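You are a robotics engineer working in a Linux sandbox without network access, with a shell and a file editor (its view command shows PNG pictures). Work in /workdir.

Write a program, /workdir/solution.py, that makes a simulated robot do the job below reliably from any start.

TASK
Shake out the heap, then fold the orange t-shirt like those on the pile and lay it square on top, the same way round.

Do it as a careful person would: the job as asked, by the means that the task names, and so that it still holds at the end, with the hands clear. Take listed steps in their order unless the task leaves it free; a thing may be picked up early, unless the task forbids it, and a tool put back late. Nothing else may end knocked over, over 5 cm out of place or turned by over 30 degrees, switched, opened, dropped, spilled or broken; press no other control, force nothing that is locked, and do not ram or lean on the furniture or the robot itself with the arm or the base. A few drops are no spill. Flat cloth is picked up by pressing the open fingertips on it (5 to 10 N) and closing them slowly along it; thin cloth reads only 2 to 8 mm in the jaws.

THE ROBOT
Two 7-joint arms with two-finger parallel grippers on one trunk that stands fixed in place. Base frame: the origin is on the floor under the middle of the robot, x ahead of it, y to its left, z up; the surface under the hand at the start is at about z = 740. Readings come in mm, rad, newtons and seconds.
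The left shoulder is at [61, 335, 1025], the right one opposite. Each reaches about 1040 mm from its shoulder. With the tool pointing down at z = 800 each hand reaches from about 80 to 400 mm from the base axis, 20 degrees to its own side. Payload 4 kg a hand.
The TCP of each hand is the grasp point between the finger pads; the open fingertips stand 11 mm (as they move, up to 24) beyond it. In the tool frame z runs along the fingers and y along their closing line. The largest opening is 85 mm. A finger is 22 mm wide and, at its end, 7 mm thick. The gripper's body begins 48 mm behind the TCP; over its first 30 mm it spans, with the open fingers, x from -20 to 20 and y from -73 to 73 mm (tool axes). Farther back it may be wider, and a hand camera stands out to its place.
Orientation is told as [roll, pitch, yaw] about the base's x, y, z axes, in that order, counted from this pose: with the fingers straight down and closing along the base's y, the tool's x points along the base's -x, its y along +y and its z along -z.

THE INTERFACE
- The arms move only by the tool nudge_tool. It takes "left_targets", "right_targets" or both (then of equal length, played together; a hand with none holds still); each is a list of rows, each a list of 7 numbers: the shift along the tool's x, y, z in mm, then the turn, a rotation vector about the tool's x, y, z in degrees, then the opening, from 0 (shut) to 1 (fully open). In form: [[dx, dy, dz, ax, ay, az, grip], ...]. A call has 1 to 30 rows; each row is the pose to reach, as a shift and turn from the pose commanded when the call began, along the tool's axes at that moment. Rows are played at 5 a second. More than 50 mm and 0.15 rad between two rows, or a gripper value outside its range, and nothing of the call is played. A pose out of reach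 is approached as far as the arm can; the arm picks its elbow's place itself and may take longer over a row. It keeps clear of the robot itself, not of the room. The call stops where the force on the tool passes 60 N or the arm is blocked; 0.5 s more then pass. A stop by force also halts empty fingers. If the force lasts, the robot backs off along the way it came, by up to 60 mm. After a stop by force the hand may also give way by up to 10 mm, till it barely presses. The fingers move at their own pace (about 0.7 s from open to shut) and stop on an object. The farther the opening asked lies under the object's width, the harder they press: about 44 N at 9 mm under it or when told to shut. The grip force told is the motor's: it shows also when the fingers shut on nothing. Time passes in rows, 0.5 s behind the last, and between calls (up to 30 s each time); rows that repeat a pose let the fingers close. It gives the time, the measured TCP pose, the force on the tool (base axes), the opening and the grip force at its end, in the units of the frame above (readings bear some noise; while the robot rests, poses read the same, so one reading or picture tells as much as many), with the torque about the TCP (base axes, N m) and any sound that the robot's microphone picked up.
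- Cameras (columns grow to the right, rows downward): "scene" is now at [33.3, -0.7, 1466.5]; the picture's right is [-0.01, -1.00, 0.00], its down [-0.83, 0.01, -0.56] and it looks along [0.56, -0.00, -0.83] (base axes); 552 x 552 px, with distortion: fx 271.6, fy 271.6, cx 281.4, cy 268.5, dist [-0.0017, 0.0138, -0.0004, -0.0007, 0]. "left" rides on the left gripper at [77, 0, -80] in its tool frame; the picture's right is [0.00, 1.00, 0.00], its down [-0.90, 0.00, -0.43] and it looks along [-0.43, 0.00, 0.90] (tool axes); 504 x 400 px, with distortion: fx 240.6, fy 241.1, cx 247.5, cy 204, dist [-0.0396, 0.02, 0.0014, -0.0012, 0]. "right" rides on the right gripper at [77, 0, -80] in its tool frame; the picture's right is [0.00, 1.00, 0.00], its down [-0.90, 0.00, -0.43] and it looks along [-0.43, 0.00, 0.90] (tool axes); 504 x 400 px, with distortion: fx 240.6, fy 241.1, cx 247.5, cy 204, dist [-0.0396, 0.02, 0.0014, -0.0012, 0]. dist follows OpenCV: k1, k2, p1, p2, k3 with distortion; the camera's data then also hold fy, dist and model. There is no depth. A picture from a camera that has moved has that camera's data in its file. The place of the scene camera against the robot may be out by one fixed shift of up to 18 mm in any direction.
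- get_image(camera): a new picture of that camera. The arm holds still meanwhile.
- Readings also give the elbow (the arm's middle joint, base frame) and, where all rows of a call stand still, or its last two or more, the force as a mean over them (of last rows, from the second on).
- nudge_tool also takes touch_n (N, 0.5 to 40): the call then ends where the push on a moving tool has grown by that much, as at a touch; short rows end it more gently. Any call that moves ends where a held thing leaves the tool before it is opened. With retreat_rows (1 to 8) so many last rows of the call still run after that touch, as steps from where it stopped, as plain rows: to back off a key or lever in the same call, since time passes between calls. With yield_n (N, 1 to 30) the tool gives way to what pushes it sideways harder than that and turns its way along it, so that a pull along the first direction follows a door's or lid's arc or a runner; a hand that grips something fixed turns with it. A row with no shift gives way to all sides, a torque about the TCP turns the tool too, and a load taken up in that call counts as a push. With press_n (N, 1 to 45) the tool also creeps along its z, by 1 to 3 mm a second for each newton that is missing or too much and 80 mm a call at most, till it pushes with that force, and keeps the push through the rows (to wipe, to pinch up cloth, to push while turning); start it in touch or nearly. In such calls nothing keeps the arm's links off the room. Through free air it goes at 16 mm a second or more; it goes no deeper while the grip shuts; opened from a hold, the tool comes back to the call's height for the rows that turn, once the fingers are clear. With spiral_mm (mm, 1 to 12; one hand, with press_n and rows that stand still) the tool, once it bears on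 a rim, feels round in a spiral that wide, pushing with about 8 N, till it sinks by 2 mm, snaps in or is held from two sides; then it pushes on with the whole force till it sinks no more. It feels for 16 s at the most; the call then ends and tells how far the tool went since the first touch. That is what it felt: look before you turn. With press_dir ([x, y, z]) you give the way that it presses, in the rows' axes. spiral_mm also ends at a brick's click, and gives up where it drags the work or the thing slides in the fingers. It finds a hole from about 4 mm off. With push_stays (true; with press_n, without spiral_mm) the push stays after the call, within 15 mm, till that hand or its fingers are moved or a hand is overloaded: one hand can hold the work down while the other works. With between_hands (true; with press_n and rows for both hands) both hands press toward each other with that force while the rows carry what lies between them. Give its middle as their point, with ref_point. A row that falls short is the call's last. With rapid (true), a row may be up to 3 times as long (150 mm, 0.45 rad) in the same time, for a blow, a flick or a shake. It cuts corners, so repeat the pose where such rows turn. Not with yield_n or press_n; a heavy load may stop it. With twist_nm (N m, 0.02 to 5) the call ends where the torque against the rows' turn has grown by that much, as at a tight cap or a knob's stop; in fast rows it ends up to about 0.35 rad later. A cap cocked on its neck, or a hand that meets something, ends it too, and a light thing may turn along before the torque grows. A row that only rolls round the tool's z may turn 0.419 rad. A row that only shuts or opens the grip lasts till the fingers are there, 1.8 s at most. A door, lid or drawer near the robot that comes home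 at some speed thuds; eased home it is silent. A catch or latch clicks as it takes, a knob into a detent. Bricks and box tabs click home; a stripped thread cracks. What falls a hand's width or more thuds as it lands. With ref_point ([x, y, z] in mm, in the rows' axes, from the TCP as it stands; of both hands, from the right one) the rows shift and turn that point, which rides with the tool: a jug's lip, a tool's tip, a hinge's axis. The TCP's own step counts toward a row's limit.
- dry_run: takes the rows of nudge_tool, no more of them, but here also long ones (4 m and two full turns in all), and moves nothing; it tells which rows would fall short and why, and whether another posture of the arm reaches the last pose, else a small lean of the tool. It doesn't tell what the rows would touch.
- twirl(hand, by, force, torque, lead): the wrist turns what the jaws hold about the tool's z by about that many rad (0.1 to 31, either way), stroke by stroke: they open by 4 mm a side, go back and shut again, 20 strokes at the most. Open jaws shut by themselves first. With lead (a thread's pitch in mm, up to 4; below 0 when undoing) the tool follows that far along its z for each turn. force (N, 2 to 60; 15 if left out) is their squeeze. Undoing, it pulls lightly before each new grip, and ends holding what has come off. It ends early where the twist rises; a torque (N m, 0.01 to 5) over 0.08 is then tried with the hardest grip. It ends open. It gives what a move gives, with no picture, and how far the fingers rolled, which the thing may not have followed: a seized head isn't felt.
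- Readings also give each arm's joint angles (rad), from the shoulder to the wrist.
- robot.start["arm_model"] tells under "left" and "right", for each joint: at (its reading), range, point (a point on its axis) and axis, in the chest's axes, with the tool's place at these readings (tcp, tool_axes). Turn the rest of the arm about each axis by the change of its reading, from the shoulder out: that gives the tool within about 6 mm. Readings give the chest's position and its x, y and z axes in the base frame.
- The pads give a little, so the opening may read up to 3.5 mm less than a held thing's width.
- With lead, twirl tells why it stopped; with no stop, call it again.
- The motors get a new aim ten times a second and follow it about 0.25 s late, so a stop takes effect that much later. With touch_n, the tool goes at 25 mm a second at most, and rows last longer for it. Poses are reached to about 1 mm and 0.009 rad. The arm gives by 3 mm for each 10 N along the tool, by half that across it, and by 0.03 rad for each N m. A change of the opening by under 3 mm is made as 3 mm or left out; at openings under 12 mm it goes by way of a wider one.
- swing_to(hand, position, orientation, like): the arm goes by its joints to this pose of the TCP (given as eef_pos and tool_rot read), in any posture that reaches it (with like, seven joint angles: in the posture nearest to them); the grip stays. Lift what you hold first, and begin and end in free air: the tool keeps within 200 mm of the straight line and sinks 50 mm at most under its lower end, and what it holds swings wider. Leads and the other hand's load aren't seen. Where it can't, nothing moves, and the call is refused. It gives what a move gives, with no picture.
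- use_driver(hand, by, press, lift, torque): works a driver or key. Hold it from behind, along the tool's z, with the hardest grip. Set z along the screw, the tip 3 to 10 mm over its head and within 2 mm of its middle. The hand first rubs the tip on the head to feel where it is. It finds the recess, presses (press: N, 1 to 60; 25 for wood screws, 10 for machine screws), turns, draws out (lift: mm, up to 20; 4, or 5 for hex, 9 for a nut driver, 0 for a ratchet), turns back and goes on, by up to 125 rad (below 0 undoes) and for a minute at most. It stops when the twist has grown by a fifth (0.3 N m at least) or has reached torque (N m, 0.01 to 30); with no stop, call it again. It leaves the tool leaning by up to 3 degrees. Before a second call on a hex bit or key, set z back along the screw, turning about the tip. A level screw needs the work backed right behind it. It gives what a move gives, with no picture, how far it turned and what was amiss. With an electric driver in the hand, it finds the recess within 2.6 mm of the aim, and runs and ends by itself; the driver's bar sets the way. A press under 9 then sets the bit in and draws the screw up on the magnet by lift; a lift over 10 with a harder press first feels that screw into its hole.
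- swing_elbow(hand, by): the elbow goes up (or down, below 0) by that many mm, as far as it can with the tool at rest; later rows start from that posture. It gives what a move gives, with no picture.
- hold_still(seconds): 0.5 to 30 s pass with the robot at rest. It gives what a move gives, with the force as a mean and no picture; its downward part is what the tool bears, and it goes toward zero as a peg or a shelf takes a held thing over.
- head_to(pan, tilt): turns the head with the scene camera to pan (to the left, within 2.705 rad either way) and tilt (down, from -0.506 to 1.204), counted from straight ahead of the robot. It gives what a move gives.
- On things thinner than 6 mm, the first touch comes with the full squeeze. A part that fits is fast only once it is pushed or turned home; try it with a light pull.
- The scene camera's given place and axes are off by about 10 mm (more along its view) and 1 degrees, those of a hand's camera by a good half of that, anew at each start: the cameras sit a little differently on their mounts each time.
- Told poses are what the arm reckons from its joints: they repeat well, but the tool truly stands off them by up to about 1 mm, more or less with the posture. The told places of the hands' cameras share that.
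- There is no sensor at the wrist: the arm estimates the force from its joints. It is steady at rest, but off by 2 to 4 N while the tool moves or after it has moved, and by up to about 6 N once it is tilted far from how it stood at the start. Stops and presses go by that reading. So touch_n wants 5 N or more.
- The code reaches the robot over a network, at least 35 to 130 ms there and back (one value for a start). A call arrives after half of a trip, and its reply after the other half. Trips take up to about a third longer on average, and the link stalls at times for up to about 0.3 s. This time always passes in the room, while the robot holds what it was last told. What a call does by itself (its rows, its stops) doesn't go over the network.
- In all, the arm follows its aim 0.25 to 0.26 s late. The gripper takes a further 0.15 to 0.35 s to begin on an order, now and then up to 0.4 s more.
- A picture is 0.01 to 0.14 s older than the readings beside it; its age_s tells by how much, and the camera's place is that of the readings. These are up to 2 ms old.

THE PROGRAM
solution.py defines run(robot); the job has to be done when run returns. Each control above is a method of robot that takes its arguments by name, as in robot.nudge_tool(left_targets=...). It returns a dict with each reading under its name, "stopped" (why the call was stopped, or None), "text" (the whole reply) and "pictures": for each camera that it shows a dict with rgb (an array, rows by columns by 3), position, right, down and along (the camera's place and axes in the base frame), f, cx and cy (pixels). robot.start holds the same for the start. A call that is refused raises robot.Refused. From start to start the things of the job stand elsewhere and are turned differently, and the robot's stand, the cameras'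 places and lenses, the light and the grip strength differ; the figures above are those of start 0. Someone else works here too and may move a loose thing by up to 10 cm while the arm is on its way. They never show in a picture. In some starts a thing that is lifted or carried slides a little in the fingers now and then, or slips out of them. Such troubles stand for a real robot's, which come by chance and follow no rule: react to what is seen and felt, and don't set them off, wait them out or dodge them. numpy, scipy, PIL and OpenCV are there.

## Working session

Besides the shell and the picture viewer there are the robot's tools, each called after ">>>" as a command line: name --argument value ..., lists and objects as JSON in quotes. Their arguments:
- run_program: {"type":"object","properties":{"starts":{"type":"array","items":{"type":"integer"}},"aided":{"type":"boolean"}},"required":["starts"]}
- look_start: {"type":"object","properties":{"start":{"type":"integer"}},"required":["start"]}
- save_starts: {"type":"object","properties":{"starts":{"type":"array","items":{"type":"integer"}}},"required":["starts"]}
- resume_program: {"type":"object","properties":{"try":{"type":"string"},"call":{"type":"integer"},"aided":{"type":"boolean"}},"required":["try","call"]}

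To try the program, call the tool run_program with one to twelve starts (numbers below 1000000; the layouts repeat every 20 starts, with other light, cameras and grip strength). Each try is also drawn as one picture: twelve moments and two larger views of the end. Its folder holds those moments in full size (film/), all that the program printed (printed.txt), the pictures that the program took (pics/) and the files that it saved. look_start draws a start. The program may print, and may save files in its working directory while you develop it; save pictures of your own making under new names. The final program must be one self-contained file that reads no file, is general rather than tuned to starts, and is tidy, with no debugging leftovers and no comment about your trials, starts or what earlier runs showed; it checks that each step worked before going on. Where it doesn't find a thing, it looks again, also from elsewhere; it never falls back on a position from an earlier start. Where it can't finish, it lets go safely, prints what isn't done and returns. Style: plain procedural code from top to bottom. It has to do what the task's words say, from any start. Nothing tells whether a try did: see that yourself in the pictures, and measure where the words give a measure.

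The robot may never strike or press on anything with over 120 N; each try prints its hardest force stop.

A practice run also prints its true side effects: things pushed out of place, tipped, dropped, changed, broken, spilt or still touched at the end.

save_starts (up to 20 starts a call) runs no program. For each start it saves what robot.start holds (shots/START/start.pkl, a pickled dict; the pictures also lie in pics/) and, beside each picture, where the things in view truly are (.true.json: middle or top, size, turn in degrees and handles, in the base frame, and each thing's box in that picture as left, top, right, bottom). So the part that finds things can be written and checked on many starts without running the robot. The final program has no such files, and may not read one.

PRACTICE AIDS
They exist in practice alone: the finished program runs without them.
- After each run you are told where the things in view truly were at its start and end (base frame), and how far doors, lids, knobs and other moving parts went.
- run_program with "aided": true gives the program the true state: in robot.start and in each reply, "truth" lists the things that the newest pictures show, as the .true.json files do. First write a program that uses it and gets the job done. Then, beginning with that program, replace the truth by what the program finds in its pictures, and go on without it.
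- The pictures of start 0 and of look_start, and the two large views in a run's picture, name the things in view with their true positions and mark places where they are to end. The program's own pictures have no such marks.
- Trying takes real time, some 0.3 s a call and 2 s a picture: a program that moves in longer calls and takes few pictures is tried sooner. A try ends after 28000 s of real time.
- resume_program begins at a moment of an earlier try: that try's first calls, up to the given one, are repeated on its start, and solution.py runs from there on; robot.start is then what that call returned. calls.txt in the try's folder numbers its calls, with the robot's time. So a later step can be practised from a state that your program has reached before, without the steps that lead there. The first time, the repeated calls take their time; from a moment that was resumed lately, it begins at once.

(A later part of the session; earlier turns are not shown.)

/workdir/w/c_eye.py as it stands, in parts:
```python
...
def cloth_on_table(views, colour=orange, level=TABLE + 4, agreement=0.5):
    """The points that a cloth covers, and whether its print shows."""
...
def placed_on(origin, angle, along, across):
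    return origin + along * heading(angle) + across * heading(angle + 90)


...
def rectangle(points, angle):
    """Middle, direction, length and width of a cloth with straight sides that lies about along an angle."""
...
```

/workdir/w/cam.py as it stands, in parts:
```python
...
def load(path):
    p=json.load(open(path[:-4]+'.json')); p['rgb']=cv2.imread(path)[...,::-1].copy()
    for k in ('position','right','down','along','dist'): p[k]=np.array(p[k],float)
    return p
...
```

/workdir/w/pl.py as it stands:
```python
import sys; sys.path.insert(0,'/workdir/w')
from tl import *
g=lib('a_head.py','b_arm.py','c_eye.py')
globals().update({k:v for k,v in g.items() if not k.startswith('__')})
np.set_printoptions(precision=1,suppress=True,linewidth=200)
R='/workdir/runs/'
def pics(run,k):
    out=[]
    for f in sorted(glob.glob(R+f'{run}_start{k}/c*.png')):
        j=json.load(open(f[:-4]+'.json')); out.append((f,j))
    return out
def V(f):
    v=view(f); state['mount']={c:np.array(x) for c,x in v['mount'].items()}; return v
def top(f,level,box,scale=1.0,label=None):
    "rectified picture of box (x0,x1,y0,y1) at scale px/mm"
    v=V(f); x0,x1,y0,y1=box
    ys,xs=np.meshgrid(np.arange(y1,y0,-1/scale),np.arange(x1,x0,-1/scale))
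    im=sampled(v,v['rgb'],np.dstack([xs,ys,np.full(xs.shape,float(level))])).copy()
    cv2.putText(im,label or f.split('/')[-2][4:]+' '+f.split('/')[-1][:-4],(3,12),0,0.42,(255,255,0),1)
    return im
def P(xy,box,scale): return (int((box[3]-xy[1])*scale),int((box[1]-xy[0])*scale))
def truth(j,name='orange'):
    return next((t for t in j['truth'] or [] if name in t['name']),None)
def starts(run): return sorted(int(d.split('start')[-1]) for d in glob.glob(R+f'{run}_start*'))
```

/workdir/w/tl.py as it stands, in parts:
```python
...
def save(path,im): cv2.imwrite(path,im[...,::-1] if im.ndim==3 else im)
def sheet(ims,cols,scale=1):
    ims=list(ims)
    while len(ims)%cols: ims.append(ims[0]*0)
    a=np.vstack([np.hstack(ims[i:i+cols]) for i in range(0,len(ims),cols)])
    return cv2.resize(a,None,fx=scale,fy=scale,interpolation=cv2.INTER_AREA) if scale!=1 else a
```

```bash
cd /workdir/w; cat tmp/q1.py; sed -n '/#64 /,$p' ../runs/009_start4/log.txt | cut -c1-260 | head -120
```

```text
import sys; sys.path.insert(0,'/workdir/w')
from pl import *
run=sys.argv[1]; ks=[int(a) for a in sys.argv[2:]] or starts(run)
cols=[]
for k in ks:
    S=[f for f,j in pics(run,k) if j['who'][-1:]==['survey'] and 'right' in f]
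    W=[j['who'] for f,j in pics(run,k) if j['who'][-1:]==['survey'] and 'right' in f]
    i=max(n for n,w in enumerate(W) if w==['survey'])
    i=[n for n,w in enumerate(W) if w==['survey']]
    S=[f for f,j in pics(run,k) if j['who'][-1:]==['survey'] and 'scene' in f]
    n=len([w for w in W if 'fold_across' in w])
    S=S[len(S)-n-(2 if k==3 and run=='009' else 3):]
    ims=[top(f,745,(190,950,-260,400),0.42) for f in S[:3]]
    while len(ims)<3: ims.append(ims[0]*0)
    cols.append(np.vstack(ims))
save('/workdir/w/tmp/o.png',sheet(cols,6))
#64 [139.6|2661] survey shot left own [[853, 316, 741], [915, -128, 742], [395, -145, 741], [409, 287, 741]] neck [262.0, 104.0, 743.0] open 0.88 top 773.0
#65 [139.6|2661] survey shot right own [[853, 316, 741], [915, -128, 742], [395, -145, 741], [409, 287, 741]] neck [262.0, 104.0, 743.0] open 0.88 top 773.0
#66 [139.6|2663] survey shot scene own [[853, 316, 741], [915, -128, 742], [395, -145, 741], [409, 287, 741]] neck [262.0, 104.0, 743.0] open 0.88 top 773.0
  < cloth_on_table = (<77148 pts [ 242. -198.]..[914. 366.]>, False)
  < find_hem = (2, ([894. 326.], [ 914. -128.]))
  < lies_flat = ([904.2  92.6], 0.0)
  > fold_side(left, <77148 pts [ 242. -198.]..[914. 366.]>, [904.2 230.6], 0.0)
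#67 [143.3|2666] fold_side |l [871, 317, 947, 28, 0, 1] F[-1, 1, 0] o42.4 g0 |r [397, 199, 947, 0, 26, 89] F[1, -2, 0] o42.9 g0 rows 10 J[0.0,1.0,0.1] [0.5,0.7,-0.6]
  > pinch({left: [871.6 312.  774.2  28.    0.    0.    0.5], right: [393.4 349.9 778.2  -0.   26.   90.    0.5]}, {left: [ 0. -1.], right: [1. 0.]})
#68 [145.0|2674] pinch<fold_side |l [872, 313, 774, 28, 0, 1] F[0, 1, 1] o42.4 g0 |r [396, 349, 777, 0, 26, 89] F[1, -3, 0] o42.9 g0 rows 5 J[0.1,1.2,0.1] [0.8,1.1,-0.5]
#69 [148.3|2722] pinch<fold_side |l [874, 294, 772, 29, 1, 1] F[-1, 5, 7] o3.5 g37 |r [418, 350, 768, 1, 26, 89] F[1, -2, 8] o6.5 g5 rows 10 J[0.1,1.2,0.1] [0.8,1.2,-0.5]
#70 [150.7|2805] fold_side |l [877, 186, 778, 28, 1, 1] F[0, 2, 3] o3.5 g37 |r [409, 127, 787, 0, 26, 89] F[1, -1, 0] o6.5 g6 rows 9 J[0.3,1.2,0.2] [0.4,0.9,-0.6]
#71 [151.8|2839] let_go<fold_side |l [877, 186, 777, 28, 1, 1] F[0, 0, 3] o25.7 g0 |r [409, 127, 787, 0, 26, 89] F[1, -1, -1] o25.1 g0 rows 1 J[0.3,1.2,0.2] [0.4,0.9,-0.6]
#72 [153.1|2872] fold_side |l [877, 171, 867, 28, 1, 1] F[-1, 1, 1] o25.7 g0 |r [409, 112, 878, 0, 26, 89] F[1, -2, -1] o25.1 g0 rows 3 J[0.3,1.1,0.2] [0.3,0.7,-0.7]
#73 [156.5|2897] survey |l [479, 211, 1280, 25, 0, 0] F[0, 2, 0] o0.0 g28 |r [478, -80, 1280, 25, -1, -1] F[-1, -1, 1] o0.0 g29 rows 13 J[0.5,0.0,0.2] [0.5,0.2,-0.3]
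#74 [156.5|2900] survey shot left own [[858, 201, 767], [915, -128, 742], [395, -145, 741], [390, 124, 760]] neck [268.0, 109.0, 742.0] open 0.68 top 794.0
#75 [156.5|2901] survey shot right own [[858, 201, 767], [915, -128, 742], [395, -145, 741], [390, 124, 760]] neck [268.0, 109.0, 742.0] open 0.68 top 794.0
#76 [156.5|2903] survey shot scene own [[858, 201, 767], [915, -128, 742], [395, -145, 741], [390, 124, 760]] neck [268.0, 109.0, 742.0] open 0.68 top 794.0
  < cloth_on_table = (<58605 pts [ 244. -198.]..[912. 238.]>, False)
  < folded_edge = ([904.2 237.9], 4.3)
  > fold_side(right, <58605 pts [ 244. -198.]..[912. 238.]>, [925.  -37.5], 4.3)
#77 [159.7|2906] fold_side |l [342, -24, 946, 2, -26, -85] F[0, 1, 0] o43.2 g0 |r [886, -127, 943, 30, 1, 3] F[0, -1, 0] o42.4 g0 rows 9 J[0.3,0.3,-0.5] [0.2,1.2,-0.3]
  > pinch({right: [ 887.7 -118.   774.2   30.4    2.4    4.3    0.5], left: [ 351.4 -174.9  778.2    2.   -25.9  -85.7    0.5]}, {right: [-0.1  1. ], left: [1.  0.1]})
#78 [161.3|2914] pinch<fold_side |l [353, -174, 777, 2, -26, -85] F[-1, 0, 0] o43.2 g0 |r [888, -120, 774, 30, 1, 3] F[0, 0, 1] o42.4 g0 rows 5 J[0.7,0.8,-0.3] [0.2,1.3,-0.2]
#79 [164.6|2968] pinch<fold_side |l [376, -173, 770, 2, -26, -85] F[-2, 3, 10] o4.1 g14 |r [888, -97, 766, 31, 2, 3] F[-1, -1, 6] o4.9 g4 rows 10 J[0.7,0.9,-0.3] [0.3,1.3,-0.2]
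#80 [167.1|3003] fold_side |l [356, -3, 789, 2, -26, -85] F[0, 0, -1] o3.2 g37 |r [881, -5, 779, 38, 5, 4] F[-1, 0, 0] o3.2 g37 rows 9 J[0.2,0.7,-0.5] [0.4,1.3,-0.1]
#81 [168.4|3020] let_go<fold_side |l [356, -4, 789, 2, -26, -85] F[-1, 0, -2] o25.1 g0 |r [882, -6, 778, 38, 5, 4] F[-1, 0, 0] o25.1 g0 rows 1 J[0.2,0.7,-0.5] [0.4,1.3,-0.1]
#82 [169.8|3032] fold_side |l [355, 10, 878, 2, -25, -85] F[-1, 1, -2] o25.1 g0 |r [882, 10, 868, 38, 5, 3] F[0, 0, 1] o25.1 g0 rows 3 J[0.1,0.5,-0.7] [0.4,1.2,-0.1]
#83 [173.3|3039] survey |l [478, 217, 1281, 25, 0, 0] F[0, 0, 0] o0.0 g30 |r [479, -72, 1282, 25, -1, -1] F[-1, -1, 0] o0.0 g30 rows 12 J[-0.1,0.1,-0.5] [0.6,0.3,-0.2]
#84 [173.3|3040] survey shot left own [[858, 201, 767], [903, 8, 772], [365, -16, 749], [390, 123, 760]] neck [268.0, 102.0, 743.0] open 0.51 top 793.0
#85 [173.3|3041] survey shot right own [[858, 201, 767], [903, 8, 772], [365, -16, 749], [390, 123, 760]] neck [268.0, 102.0, 743.0] open 0.51 top 793.0
#86 [173.3|3043] survey shot scene own [[858, 201, 767], [903, 8, 772], [365, -16, 749], [390, 123, 760]] neck [268.0, 102.0, 743.0] open 0.51 top 793.0
  < cloth_on_table = (<43583 pts [246. -62.]..[916. 238.]>, False)
  < folded_edge = ([926.3 -53.8], 0.6)
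  < rectangle = ([580.8  77.1], 2.6, 673.9, 275.4)
#87 [176.7|3046] fold_across |l [890, 216, 950, 26, -3, -7] F[0, 1, 0] o42.4 g0 |r [890, -32, 948, 38, 1, 1] F[-1, 2, 1] o42.4 g0 rows 6 J[0.1,1.2,-0.4] [0.4,1.2,-0.1]
  > pinch({left: [890.1 210.4 780.3  25.7  -3.6  -7.4   0.5], right: [890.4 -22.2 779.8  38.8   2.    2.6   0.5]}, {left: [ 0. -1.], right: [-0.  1.]})
#88 [178.6|3052] pinch<fold_across |l [891, 212, 781, 26, -3, -7] F[1, 1, 2] o42.4 g0 |r [891, -23, 780, 39, 1, 2] F[0, 0, 2] o42.4 g0 rows 5 J[0.0,1.3,-0.4] [0.4,1.3,-0.0]
#89 [181.8|3148] pinch<fold_across |l [888, 190, 771, 26, -3, -7] F[2, 1, 6] o4.9 g7 |r [892, 0, 769, 39, 1, 2] F[0, 1, 5] o4.9 g5 rows 10 J[0.1,1.3,-0.4] [0.5,1.4,-0.0]
#90 [187.4|3267] fold_across |l [331, 163, 793, 0, 0, -7] F[-1, 1, 1] o4.9 g6 |r [337, -19, 796, 0, -1, 2] F[2, -1, 1] o2.4 g37 rows 21 J[0.3,0.5,-0.4] [0.6,0.6,-0.3]
#91 [189.5|3291] let_go<fold_across |l [330, 163, 793, 0, 0, -7] F[0, 0, 2] o25.7 g0 |r [337, -19, 796, 0, -1, 2] F[1, -1, 0] o25.7 g0 rows 1 J[0.3,0.5,-0.4] [0.6,0.6,-0.3]
#92 [190.7|3304] fold_across |l [315, 161, 883, 0, 0, -7] F[0, 0, 0] o25.7 g0 |r [323, -18, 886, 0, 0, 2] F[0, -1, 0] o25.7 g0 rows 3 J[0.1,0.3,-0.6] [0.6,0.5,-0.4]
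#93 [192.7|3313] survey<fold_across |l [479, 217, 1280, 25, 1, 1] F[-1, 1, 1] o0.0 g30 |r [480, -83, 1280, 25, -1, -1] F[-1, 0, 0] o0.0 g30 rows 6 J[-0.1,0.1,-0.5] [0.5,0.2,-0.3]
#94 [192.7|3315] survey<fold_across shot left own [[274, 182, 778], [294, -3, 778], [366, -16, 749], [387, 122, 759]] neck [268.0, 103.0, 743.0] open 0.26 top 812.0
#95 [192.7|3316] survey<fold_across shot right own [[274, 182, 778], [294, -3, 778], [366, -16, 749], [387, 122, 759]] neck [268.0, 103.0, 743.0] open 0.26 top 812.0
#96 [192.7|3317] survey<fold_across shot scene own [[274, 182, 778], [294, -3, 778], [366, -16, 749], [387, 122, 759]] neck [268.0, 103.0, 743.0] open 0.26 top 812.0
  < cloth_on_table = (<22443 pts [244. -78.]..[584. 218.]>, False)
  < fold_across = <22443 pts [244. -78.]..[584. 218.]>
#97 [195.6|3321] look_at_pile<stack |l [450, 201, 1150, 0, 1, 1] F[-1, 0, 1] o0.0 g30 |r [441, -544, 1303, 17, -2, -1] F[0, 0, 1] o0.0 g30 rows 7 J[-0.0,0.3,-0.5] [-0.5,0.2,0.2]
#98 [195.6|3323] look_at_pile<stack shot right own [[274, 182, 778], [294, -3, 778], [366, -16, 749], [387, 122, 759]] neck [268.0, 103.0, 743.0] open 0.26 top 812.0
  < cloth_on_table = (<21017 pts [ 306. -688.]..[ 662. -402.]>, True)
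  < rectangle = ([ 484.6 -546.5], 2.2, 350.1, 275.4)
  < rectangle = ([414.   69.1], 0.2, 340.4, 286.0)
#99 [198.3|3326] take_crease<stack |l [569, 207, 949, -8, -22, -89] F[0, 0, 0] o50.8 g0 |r [571, -70, 942, -8, 0, 89] F[-1, -1, 1] o50.8 g0 rows 9 J[-0.4,0.8,-0.8] [0.3,0.8,-0.3]
  > pinch({left: [568.1 174.  778.7  -7.9 -22.  -89.8   0.6], right: [563.8 -37.3 776.2  -8.   -0.   90.2   0.6]}, {left: [-1. -0.], right: [-1. -0.]})
#100 [199.7|3334] pinch<take_crease |l [568, 175, 778, -8, -22, -89] F[0, 0, 1] o50.8 g0 |r [564, -39, 777, -8, 0, 89] F[1, -1, 2] o51.3 g0 rows 4 J[-0.3,1.0,-0.7] [0.4,1.0,-0.3]
#101 [202.8|3399] pinch<take_crease |l [543, 172, 775, -7, -22, -89] F[3, 0, 8] o8.1 g34 |r [537, -40, 771, -8, 0, 89] F[-1, -1, 9] o8.1 g19 rows 10 J[-0.3,1.0,-0.7] [0.4,1.0,-0.3]
  DEV pinched
#102 [202.8|3402] take_crease<stack shot left own [[272, 184, 777], [291, -6, 778], [363, -15, 749], [385, 122, 759]] neck [266.0, 104.0, 743.0] open 0.24 top 812.0
#103 [202.8|3405] take_crease<stack shot right own [[272, 184, 777], [291, -6, 778], [363, -15, 749], [385, 122, 759]] neck [266.0, 104.0, 743.0] open 0.24 top 812.0
#104 [205.7|3479] take_crease<stack |l [481, 169, 1149, -8, -22, -89] F[-1, 1, -1] o7.3 g32 |r [478, -38, 1146, -4, 2, 89] F[1, -1, 0] o7.3 g17 rows 11 J[-0.4,0.5,-0.9] [0.4,0.6,-0.4]
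  < take_crease = ({left: [ 44.  103.4], right: [  51.4 -109.7]}, {left: -90.0, right: 90.0}, 340.4)
  DEV strip hangs
#105 [205.7|3483] stack shot scene own [[437, 219, 851], [454, -44, 827], [484, -23, 916], [479, 133, 930]] neck [505.0, 99.0, 819.0] open 0.07 top 1157.0
#106 [210.4|3557] stack |l [646, -420, 1121, 29, -67, -88] F[0, -5, -2] o7.3 g31 |r [651, -653, 1140, 6, -24, 91] F[-1, 5, 1] o7.3 g17 rows 20 J[0.6,1.1,-0.7] [-0.4,0.8,-0.2]
  DEV over pile
#107 [210.4|3559] stack shot scene own [[650, -417, 830], [613, -690, 830], [659, -674, 902], [662, -494, 923]] neck [680.0, -530.0, 816.0] open 0.08 top 1151.0
#108 [210.4|3562] stack shot scene own [[645, -418, 829], [612, -690, 831], [658, -674, 902], [661, -494, 923]] neck [680.0, -530.0, 815.0] open 0.08 top 1151.0
#109 [214.4|3631] stack |l [364, -440, 830, 1, -30, -87] F[1, -3, 0] o7.3 g30 |r [366, -663, 827, 0, -20, 91] F[2, 3, 2] o7.6 g17 rows 16 J[1.0,1.2,-0.4] [-0.6,0.5,0.0]
  DEV top laid
#110 [214.4|3635] stack shot left own [[606, -401, 791], [595, -692, 762], [576, -664, 806], [543, -485, 788]] neck [648.0, -512.0, 781.0] open 0.26 top 836.0
#111 [214.4|3638] stack shot right own [[606, -401, 791], [595, -692, 762], [576, -664, 806], [543, -485, 788]] neck [648.0, -512.0, 781.0] open 0.26 top 836.0
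#112 [214.4|3642] stack shot scene own [[606, -401, 791], [595, -692, 762], [576, -664, 806], [543, -485, 788]] neck [648.0, -512.0, 781.0] open 0.26 top 836.0
#113 [215.9|3703] let_go<stack |l [363, -439, 829, 0, -30, -87] F[-2, -1, -1] o25.1 g0 |r [365, -664, 826, -1, -20, 91] F[0, -1, 2] o25.7 g0 rows 1 J[1.0,1.2,-0.4] [-0.6,0.5,0.0]
  DEV released
#114 [215.9|3708] stack shot left own [[607, -401, 789], [594, -692, 762], [577, -663, 806], [543, -485, 787]] neck [647.0, -512.0, 781.0] open 0.26 top 833.0
#115 [215.9|3713] stack shot right own [[607, -401, 789], [594, -692, 762], [577, -663, 806], [543, -485, 787]] neck [648.0, -512.0, 781.0] open 0.26 top 833.0
#116 [218.6|3773] stack |l [433, -439, 940, 4, -37, -87] F[-1, 1, -1] o25.1 g0 |r [436, -664, 936, -1, -20, 91] F[-1, 0, 2] o25.7 g0 rows 8 J[0.9,1.1,-0.4] [-0.7,0.5,-0.2]
#117 [221.8|3778] look_at_pile<faults |l [443, 198, 1154, 0, 1, 1] F[-1, -1, 0] o25.1 g0 |r [457, -544, 1299, 17, -2, -1] F[1, 1, 1] o0.0 g30 rows 12 J[0.3,0.2,-0.1] [-0.6,0.2,-0.0]
#118 [221.8|3780] look_at_pile<faults shot right own [[607, -401, 790], [594, -692, 762], [576, -664, 806], [543, -485, 788]] neck [648.0, -512.0, 781.0] open 0.29 top 827.0
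  < cloth_on_table = (<21436 pts [ 322. -704.]..[ 666. -398.]>, True)
  DEV overhang [ 4.8 -7.2  8.2 21.7] fill 0.81 printed True
#119 [225.2|3786] faults |l [489, -165, 957, 0, -55, -90] F[-1, 2, -1] o0.0 g27 |r [424, -547, 1150, 12, -1, -1] F[1, -1, 1] o0.0 g30 rows 11 J[-0.0,0.9,-0.9] [-0.6,0.1,-0.0]
#120 [225.2|3787] faults shot left own [[607, -401, 790], [594, -692, 762], [576, -664, 806], [543, -485, 788]] neck [648.0, -512.0, 781.0] open 0.29 top 827.0
#121 [225.2|3789] faults shot right own [[607, -401, 790], [594, -692, 762], [576, -664, 806], [543, -485, 788]] neck [648.0, -512.0, 781.0] open 0.29 top 827.0
#122 [225.2|3790] faults shot scene own [[607, -401, 790], [594, -692, 762], [576, -664, 806], [543, -485, 788]] neck [648.0, -512.0, 781.0] open 0.29 top 827.0
  < faults = (it does not match the edges of the pile)
  DEV pat
#123 [228.5|3796]  |l [452, -434, 999, 3, -35, -87] F[-1, 1, 0] o0.0 g26 |r [454, -667, 1003, -1, -21, 91] F[0, 0, 1] o0.0 g30 rows 13 J[1.0,1.2,-0.1] [-0.7,0.4,-0.2]
      !! ['left hand out of reach, approached as far as the arm can: row 9 (row 9: joint 4 at its end (1 is at the shoulder); short by 11.0 mm and 0.105 rad)'] J [0.995, 1.244, -0.098, 0.033, -0.188, 1.326, 0.515] [-0.665, 0.421, -0.208, 1.539, 0.466, 1.075, 1
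#124 [230.6|3807]  |l [359, -443, 835, 0, -30, -88] F[-1, 1, -1] o0.0 g26 |r [367, -664, 833, 0, -20, 92] F[0, 0, -1] o0.0 g30 rows 3 J[1.1,1.2,-0.1] [-0.8,0.5,-0.2]
#125 [233.2|3862]  |l [359, -454, 814, 0, -30, -88] F[-2, 5, 4] o0.0 g26 |r [368, -671, 820, 0, -20, 92] F[0, 0, 2] o0.0 g30 rows 10 J[1.1,1.2,-0.1] [-0.8,0.6,-0.1]
#126 [234.9|3875]  |l [428, -454, 920, 4, -38, -88] F[0, 0, -2] o0.0 g27 |r [437, -672, 929, 0, -20, 92] F[0, -1, 1] o0.0 g29 rows 5 J[1.0,1.1,-0.1] [-0.8,0.5,-0.3]
#127 [238.7|3880] look_at_pile<faults |l [452, 200, 1151, 0, 0, 0] F[-2, 0, 0] o0.0 g27 |r [453, -549, 1300, 17, -1, 0] F[1, -2, 0] o0.0 g30 rows 12 J[0.5,0.2,0.3] [-0.7,0.2,-0.2]
#128 [238.7|3881] look_at_pile<faults shot right own [[607, -401, 790], [594, -693, 762], [576, -664, 806], [543, -485, 788]] neck [647.0, -512.0, 781.0] open 0.29 top 827.0
  < cloth_on_table = (<21471 pts [ 322. -704.]..[ 666. -396.]>, True)
  DEV overhang [ 4.8 -7.4  8.9 21.8] fill 0.81 printed True
#129 [241.6|3884] faults |l [484, -166, 960, 0, -55, -90] F[-2, 0, -1] o0.0 g27 |r [424, -546, 1151, 12, 0, 0] F[2, -2, 1] o0.0 g30 rows 11 J[0.0,0.9,-0.9] [-0.8,0.1,-0.2]
#130 [241.6|3885] faults shot left own [[607, -401, 790], [594, -693, 762], [576, -664, 806], [543, -485, 788]] neck [647.0, -512.0, 781.0] open 0.29 top 827.0
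#131 [241.6|3886] faults shot right own [[607, -401, 790], [594, -693, 762], [576, -664, 806], [543, -485, 788]] neck [647.0, -512.0, 781.0] open 0.29 top 827.0
#132 [241.6|3887] faults shot scene own [[607, -401, 790], [594, -693, 762], [576, -664, 806], [543, -485, 788]] neck [647.0, -512.0, 781.0] open 0.29 top 827.0
  < faults = (it does not match the edges of the pile)
mount {'left': array([-1.7, -5.6, -9. ,  0.9, -0. , -0. ]), 'right': array([ 5.5,  5.1, -1.7, -0. ,  0. ,  0.4]), 'scene': array([-2.2,  0. , 12.3,  0. , -0.2, -0.7])} pile ([ 484.6 -546.5], 2.2, 350.1, 275.4) 776.8098698056149 truth {'name': 'folded teal t-sh
```

```bash
cd /workdir/w; cat > tmp/q2.py <<'E'
import sys; sys.path.insert(0,'/workdir/w')
from pl import *
run=sys.argv[1]; ks=[int(a) for a in sys.argv[2:]] or starts(run)
rows=[]
for k in ks:
    A=pics(run,k)
    pk=[f for f,j in A if 'fold_across' in j['who'] and 'right' in f]
    hang=[f for f,j in A if j['who']==['stack'] and 'scene' in f]
    fin=[f for f,j in A if j['who'][:1]==['faults']]
    ims=[top(pk[0],760,(200,640,-140,300),0.9)]
    im=V(hang[0])['rgb'][100:400,80:380]; ims.append(cv2.resize(im,(396,396),interpolation=cv2.INTER_CUBIC))
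    c=truth(json.load(open(fin[0][:-4]+'.json')),'teal')
    ims.append(cv2.resize(V(fin[2])['rgb'][:,52:452],(396,396)))
    ims.append(cv2.resize(V(fin[1])['rgb'][:,52:452],(396,396)))
    rows+= [cv2.resize(i,(396,396)) for i in ims]
save('/workdir/w/tmp/o.png',sheet(rows,4))
E
python tmp/q2.py 009 4 8 19 5
```

```text
(no output)
```

View /workdir/w/tmp/o.png

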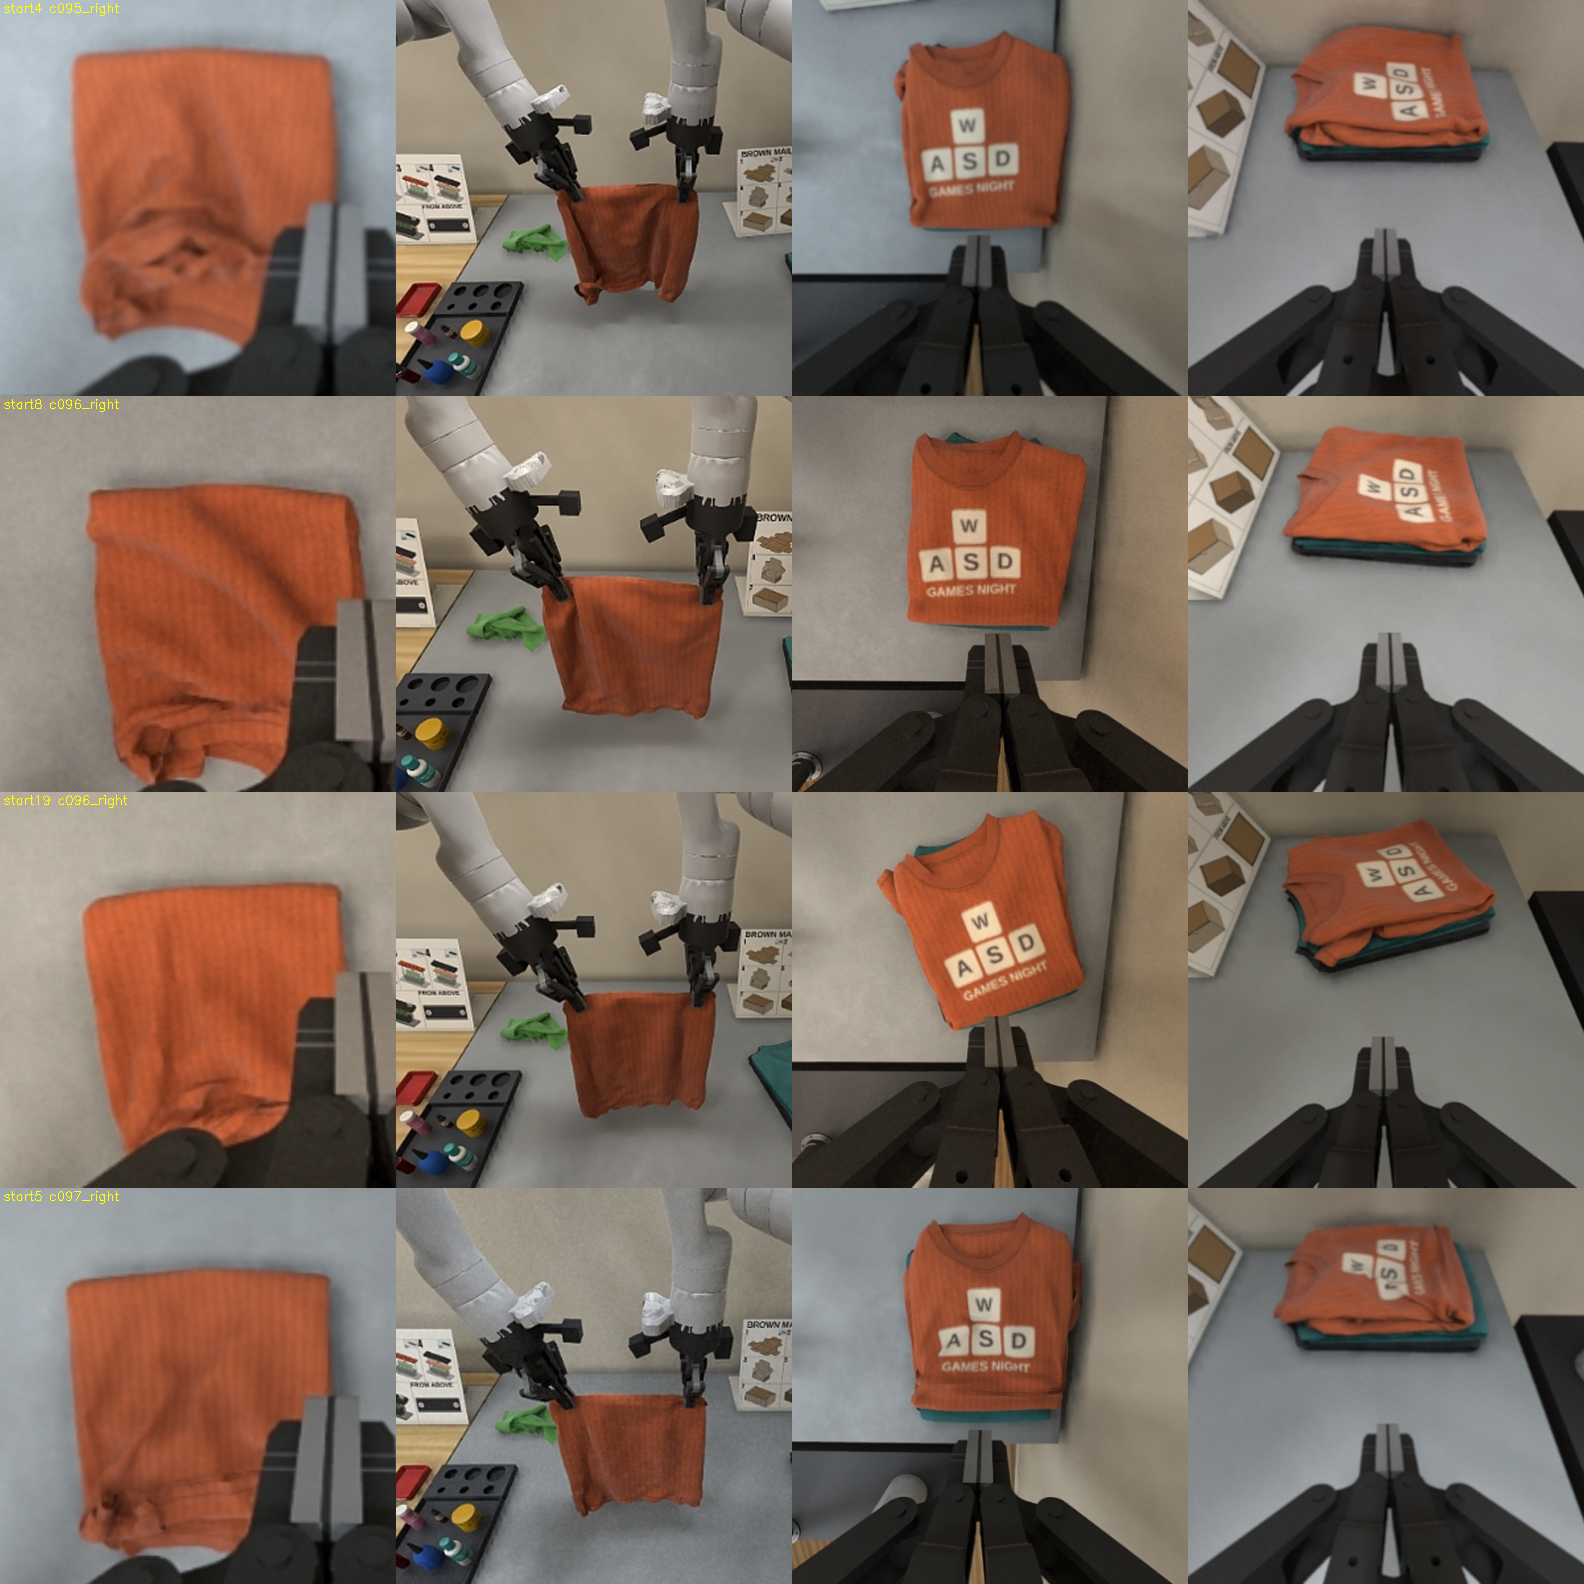

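```bash
cd /workdir/w; cat > tmp/q3.py <<'E'
import sys; sys.path.insert(0,'/workdir/w')
from pl import *
run=sys.argv[1]; ks=[int(a) for a in sys.argv[2:]] or starts(run)
rows=[]
box=(180,950,-270,410); sc=0.62
for k in ks:
    A=pics(run,k)
    S=[(f,j) for f,j in A if j['who']==['survey'] and 'scene' in f]
    S=S[-(2 if k==3 and run=='009' else 3):]
    hang=[f for f,j in A if 'hold_up' in j['who']][-1]
    ims=[]
    for f,j in S:
        im=top(f,745,box,sc); t=truth(j)
        for p in t['own_corners']+[t['neck']]: cv2.circle(im,P(p,box,sc),3,(0,0,255),-1)
        for y in range(-200,401,100): cv2.line(im,P((180,y),box,sc),P((195,y),box,sc),(255,255,0),1)
        ims.append(im)
    while len(ims)<3: ims.append(ims[0]*0)
    h,w=ims[0].shape[:2]
    rows+=[cv2.resize(V(hang)['rgb'][30:400,120:447],(w,h),interpolation=cv2.INTER_CUBIC)]+ims
save('/workdir/w/tmp/o.png',sheet(rows,4))
E
python tmp/q3.py 009 4 8 19 0; python - <<'E'
import json,glob
f=sorted(glob.glob('/workdir/runs/009_start8/c*_right.json'))[-1]
for t in json.load(open(f))['truth']:
    if 'shirt' in t['name']: print(t)
E
```

```text
{'name': 'orange t-shirt', 'centre': [498.0, -467.0, 795.0], 'corners': [[344.0, -600.0, 795.0], [638.0, -619.0, 797.0], [682.0, -361.0, 775.0], [356.0, -320.0, 805.0]], 'top_z': 824.0, 'own_corners': [[657.0, -409.0, 785.0], [644.0, -602.0, 794.0], [568.0, -499.0, 792.0], [559.0, -397.0, 813.0]], 'lies_open': 0.28, 'neck': [664.0, -437.0, 783.0]}
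{'name': 'folded teal t-shirt', 'centre': [506.0, -469.0, 769.0], 'size': [286.0, 372.0, 20.0], 'yaw': -94.0, 'tilt': 0, 'foot_top_z': [760.0, 779.0]}
{'name': 'folded black t-shirt', 'centre': [523.0, -471.0, 749.0], 'size': [286.0, 372.0, 20.0], 'yaw': -96.0, 'tilt': 0, 'foot_top_z': [736.0, 762.0]}
```

View /workdir/w/tmp/o.png

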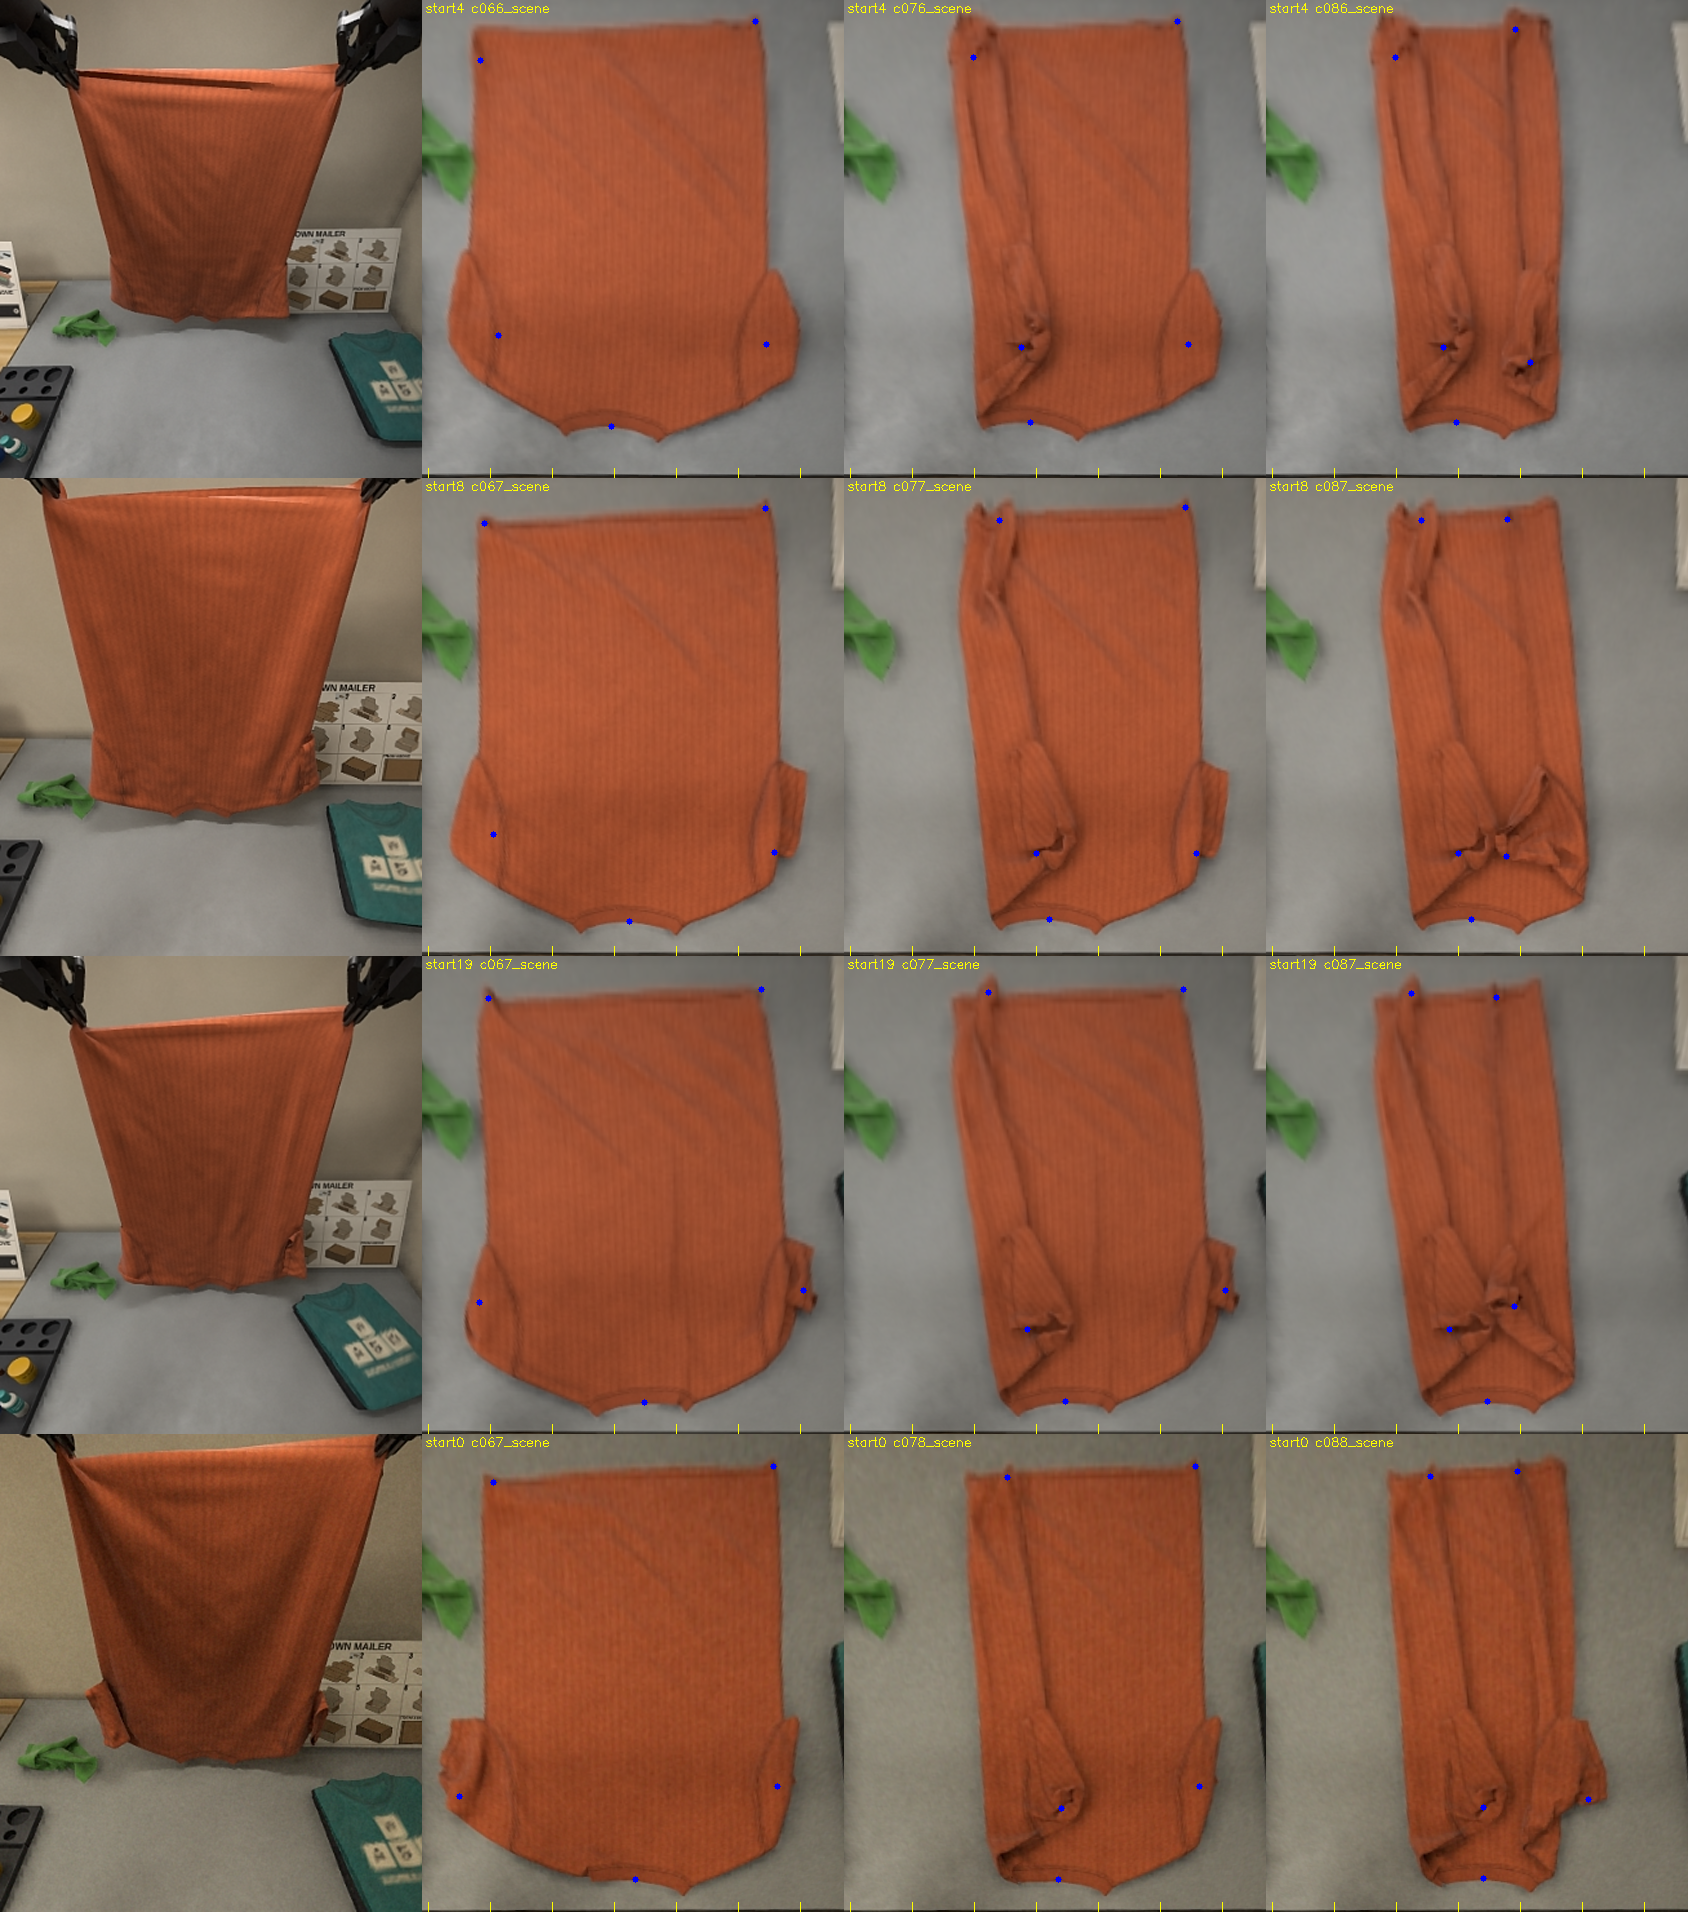

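```bash
cd /workdir/w; cat > tmp/q4.py <<'E'
import sys; sys.path.insert(0,'/workdir/w')
from pl import *
ims=[]
for k in (4,8,19):
    A=pics('009',k)
    f,j=[(f,j) for f,j in A if j['who']==['stack','look_at_pile']][0]
    f2,j2=[(f,j) for f,j in A if j['who']==['faults','look_at_pile']][0]
    t=truth(j,'teal'); c=np.array(t['centre'][:2]); a=t['yaw']+90
    box=(c[0]-240,c[0]+240,c[1]-220,c[1]+220); sc=1.2
    print(k,t, rectangle(cloth_on_table([V(f)],teal,777)[0],a))
    for ff,jj,lv in ((f,j,775),(f2,j2,792)):
        im=top(ff,lv,box,sc)
        q=[placed_on(c,a,s*186,u*143) for s,u in ((1,1),(1,-1),(-1,-1),(-1,1))]
        cv2.polylines(im,[np.int32([P(p,box,sc) for p in q])],True,(255,255,0),1)
        if ff==f2:
            o=truth(jj)
            for p in o['corners']: cv2.circle(im,P(p,box,sc),3,(0,255,0),-1)
            for p in o['own_corners']+[o['neck']]: cv2.circle(im,P(p,box,sc),3,(0,0,255),-1)
        ims.append(im[:570,:520])
save('tmp/o.png',sheet(ims[0::2]+ims[1::2],3))
E
python tmp/q4.py
```

```text
Traceback (most recent call last):
  File "/workdir/w/tmp/q4.py", line 8, in <module>
    t=truth(j,'teal'); c=np.array(t['centre'][:2]); a=t['yaw']+90
                                  ~^^^^^^^^^^
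TypeError: 'NoneType' object is not subscriptable
```

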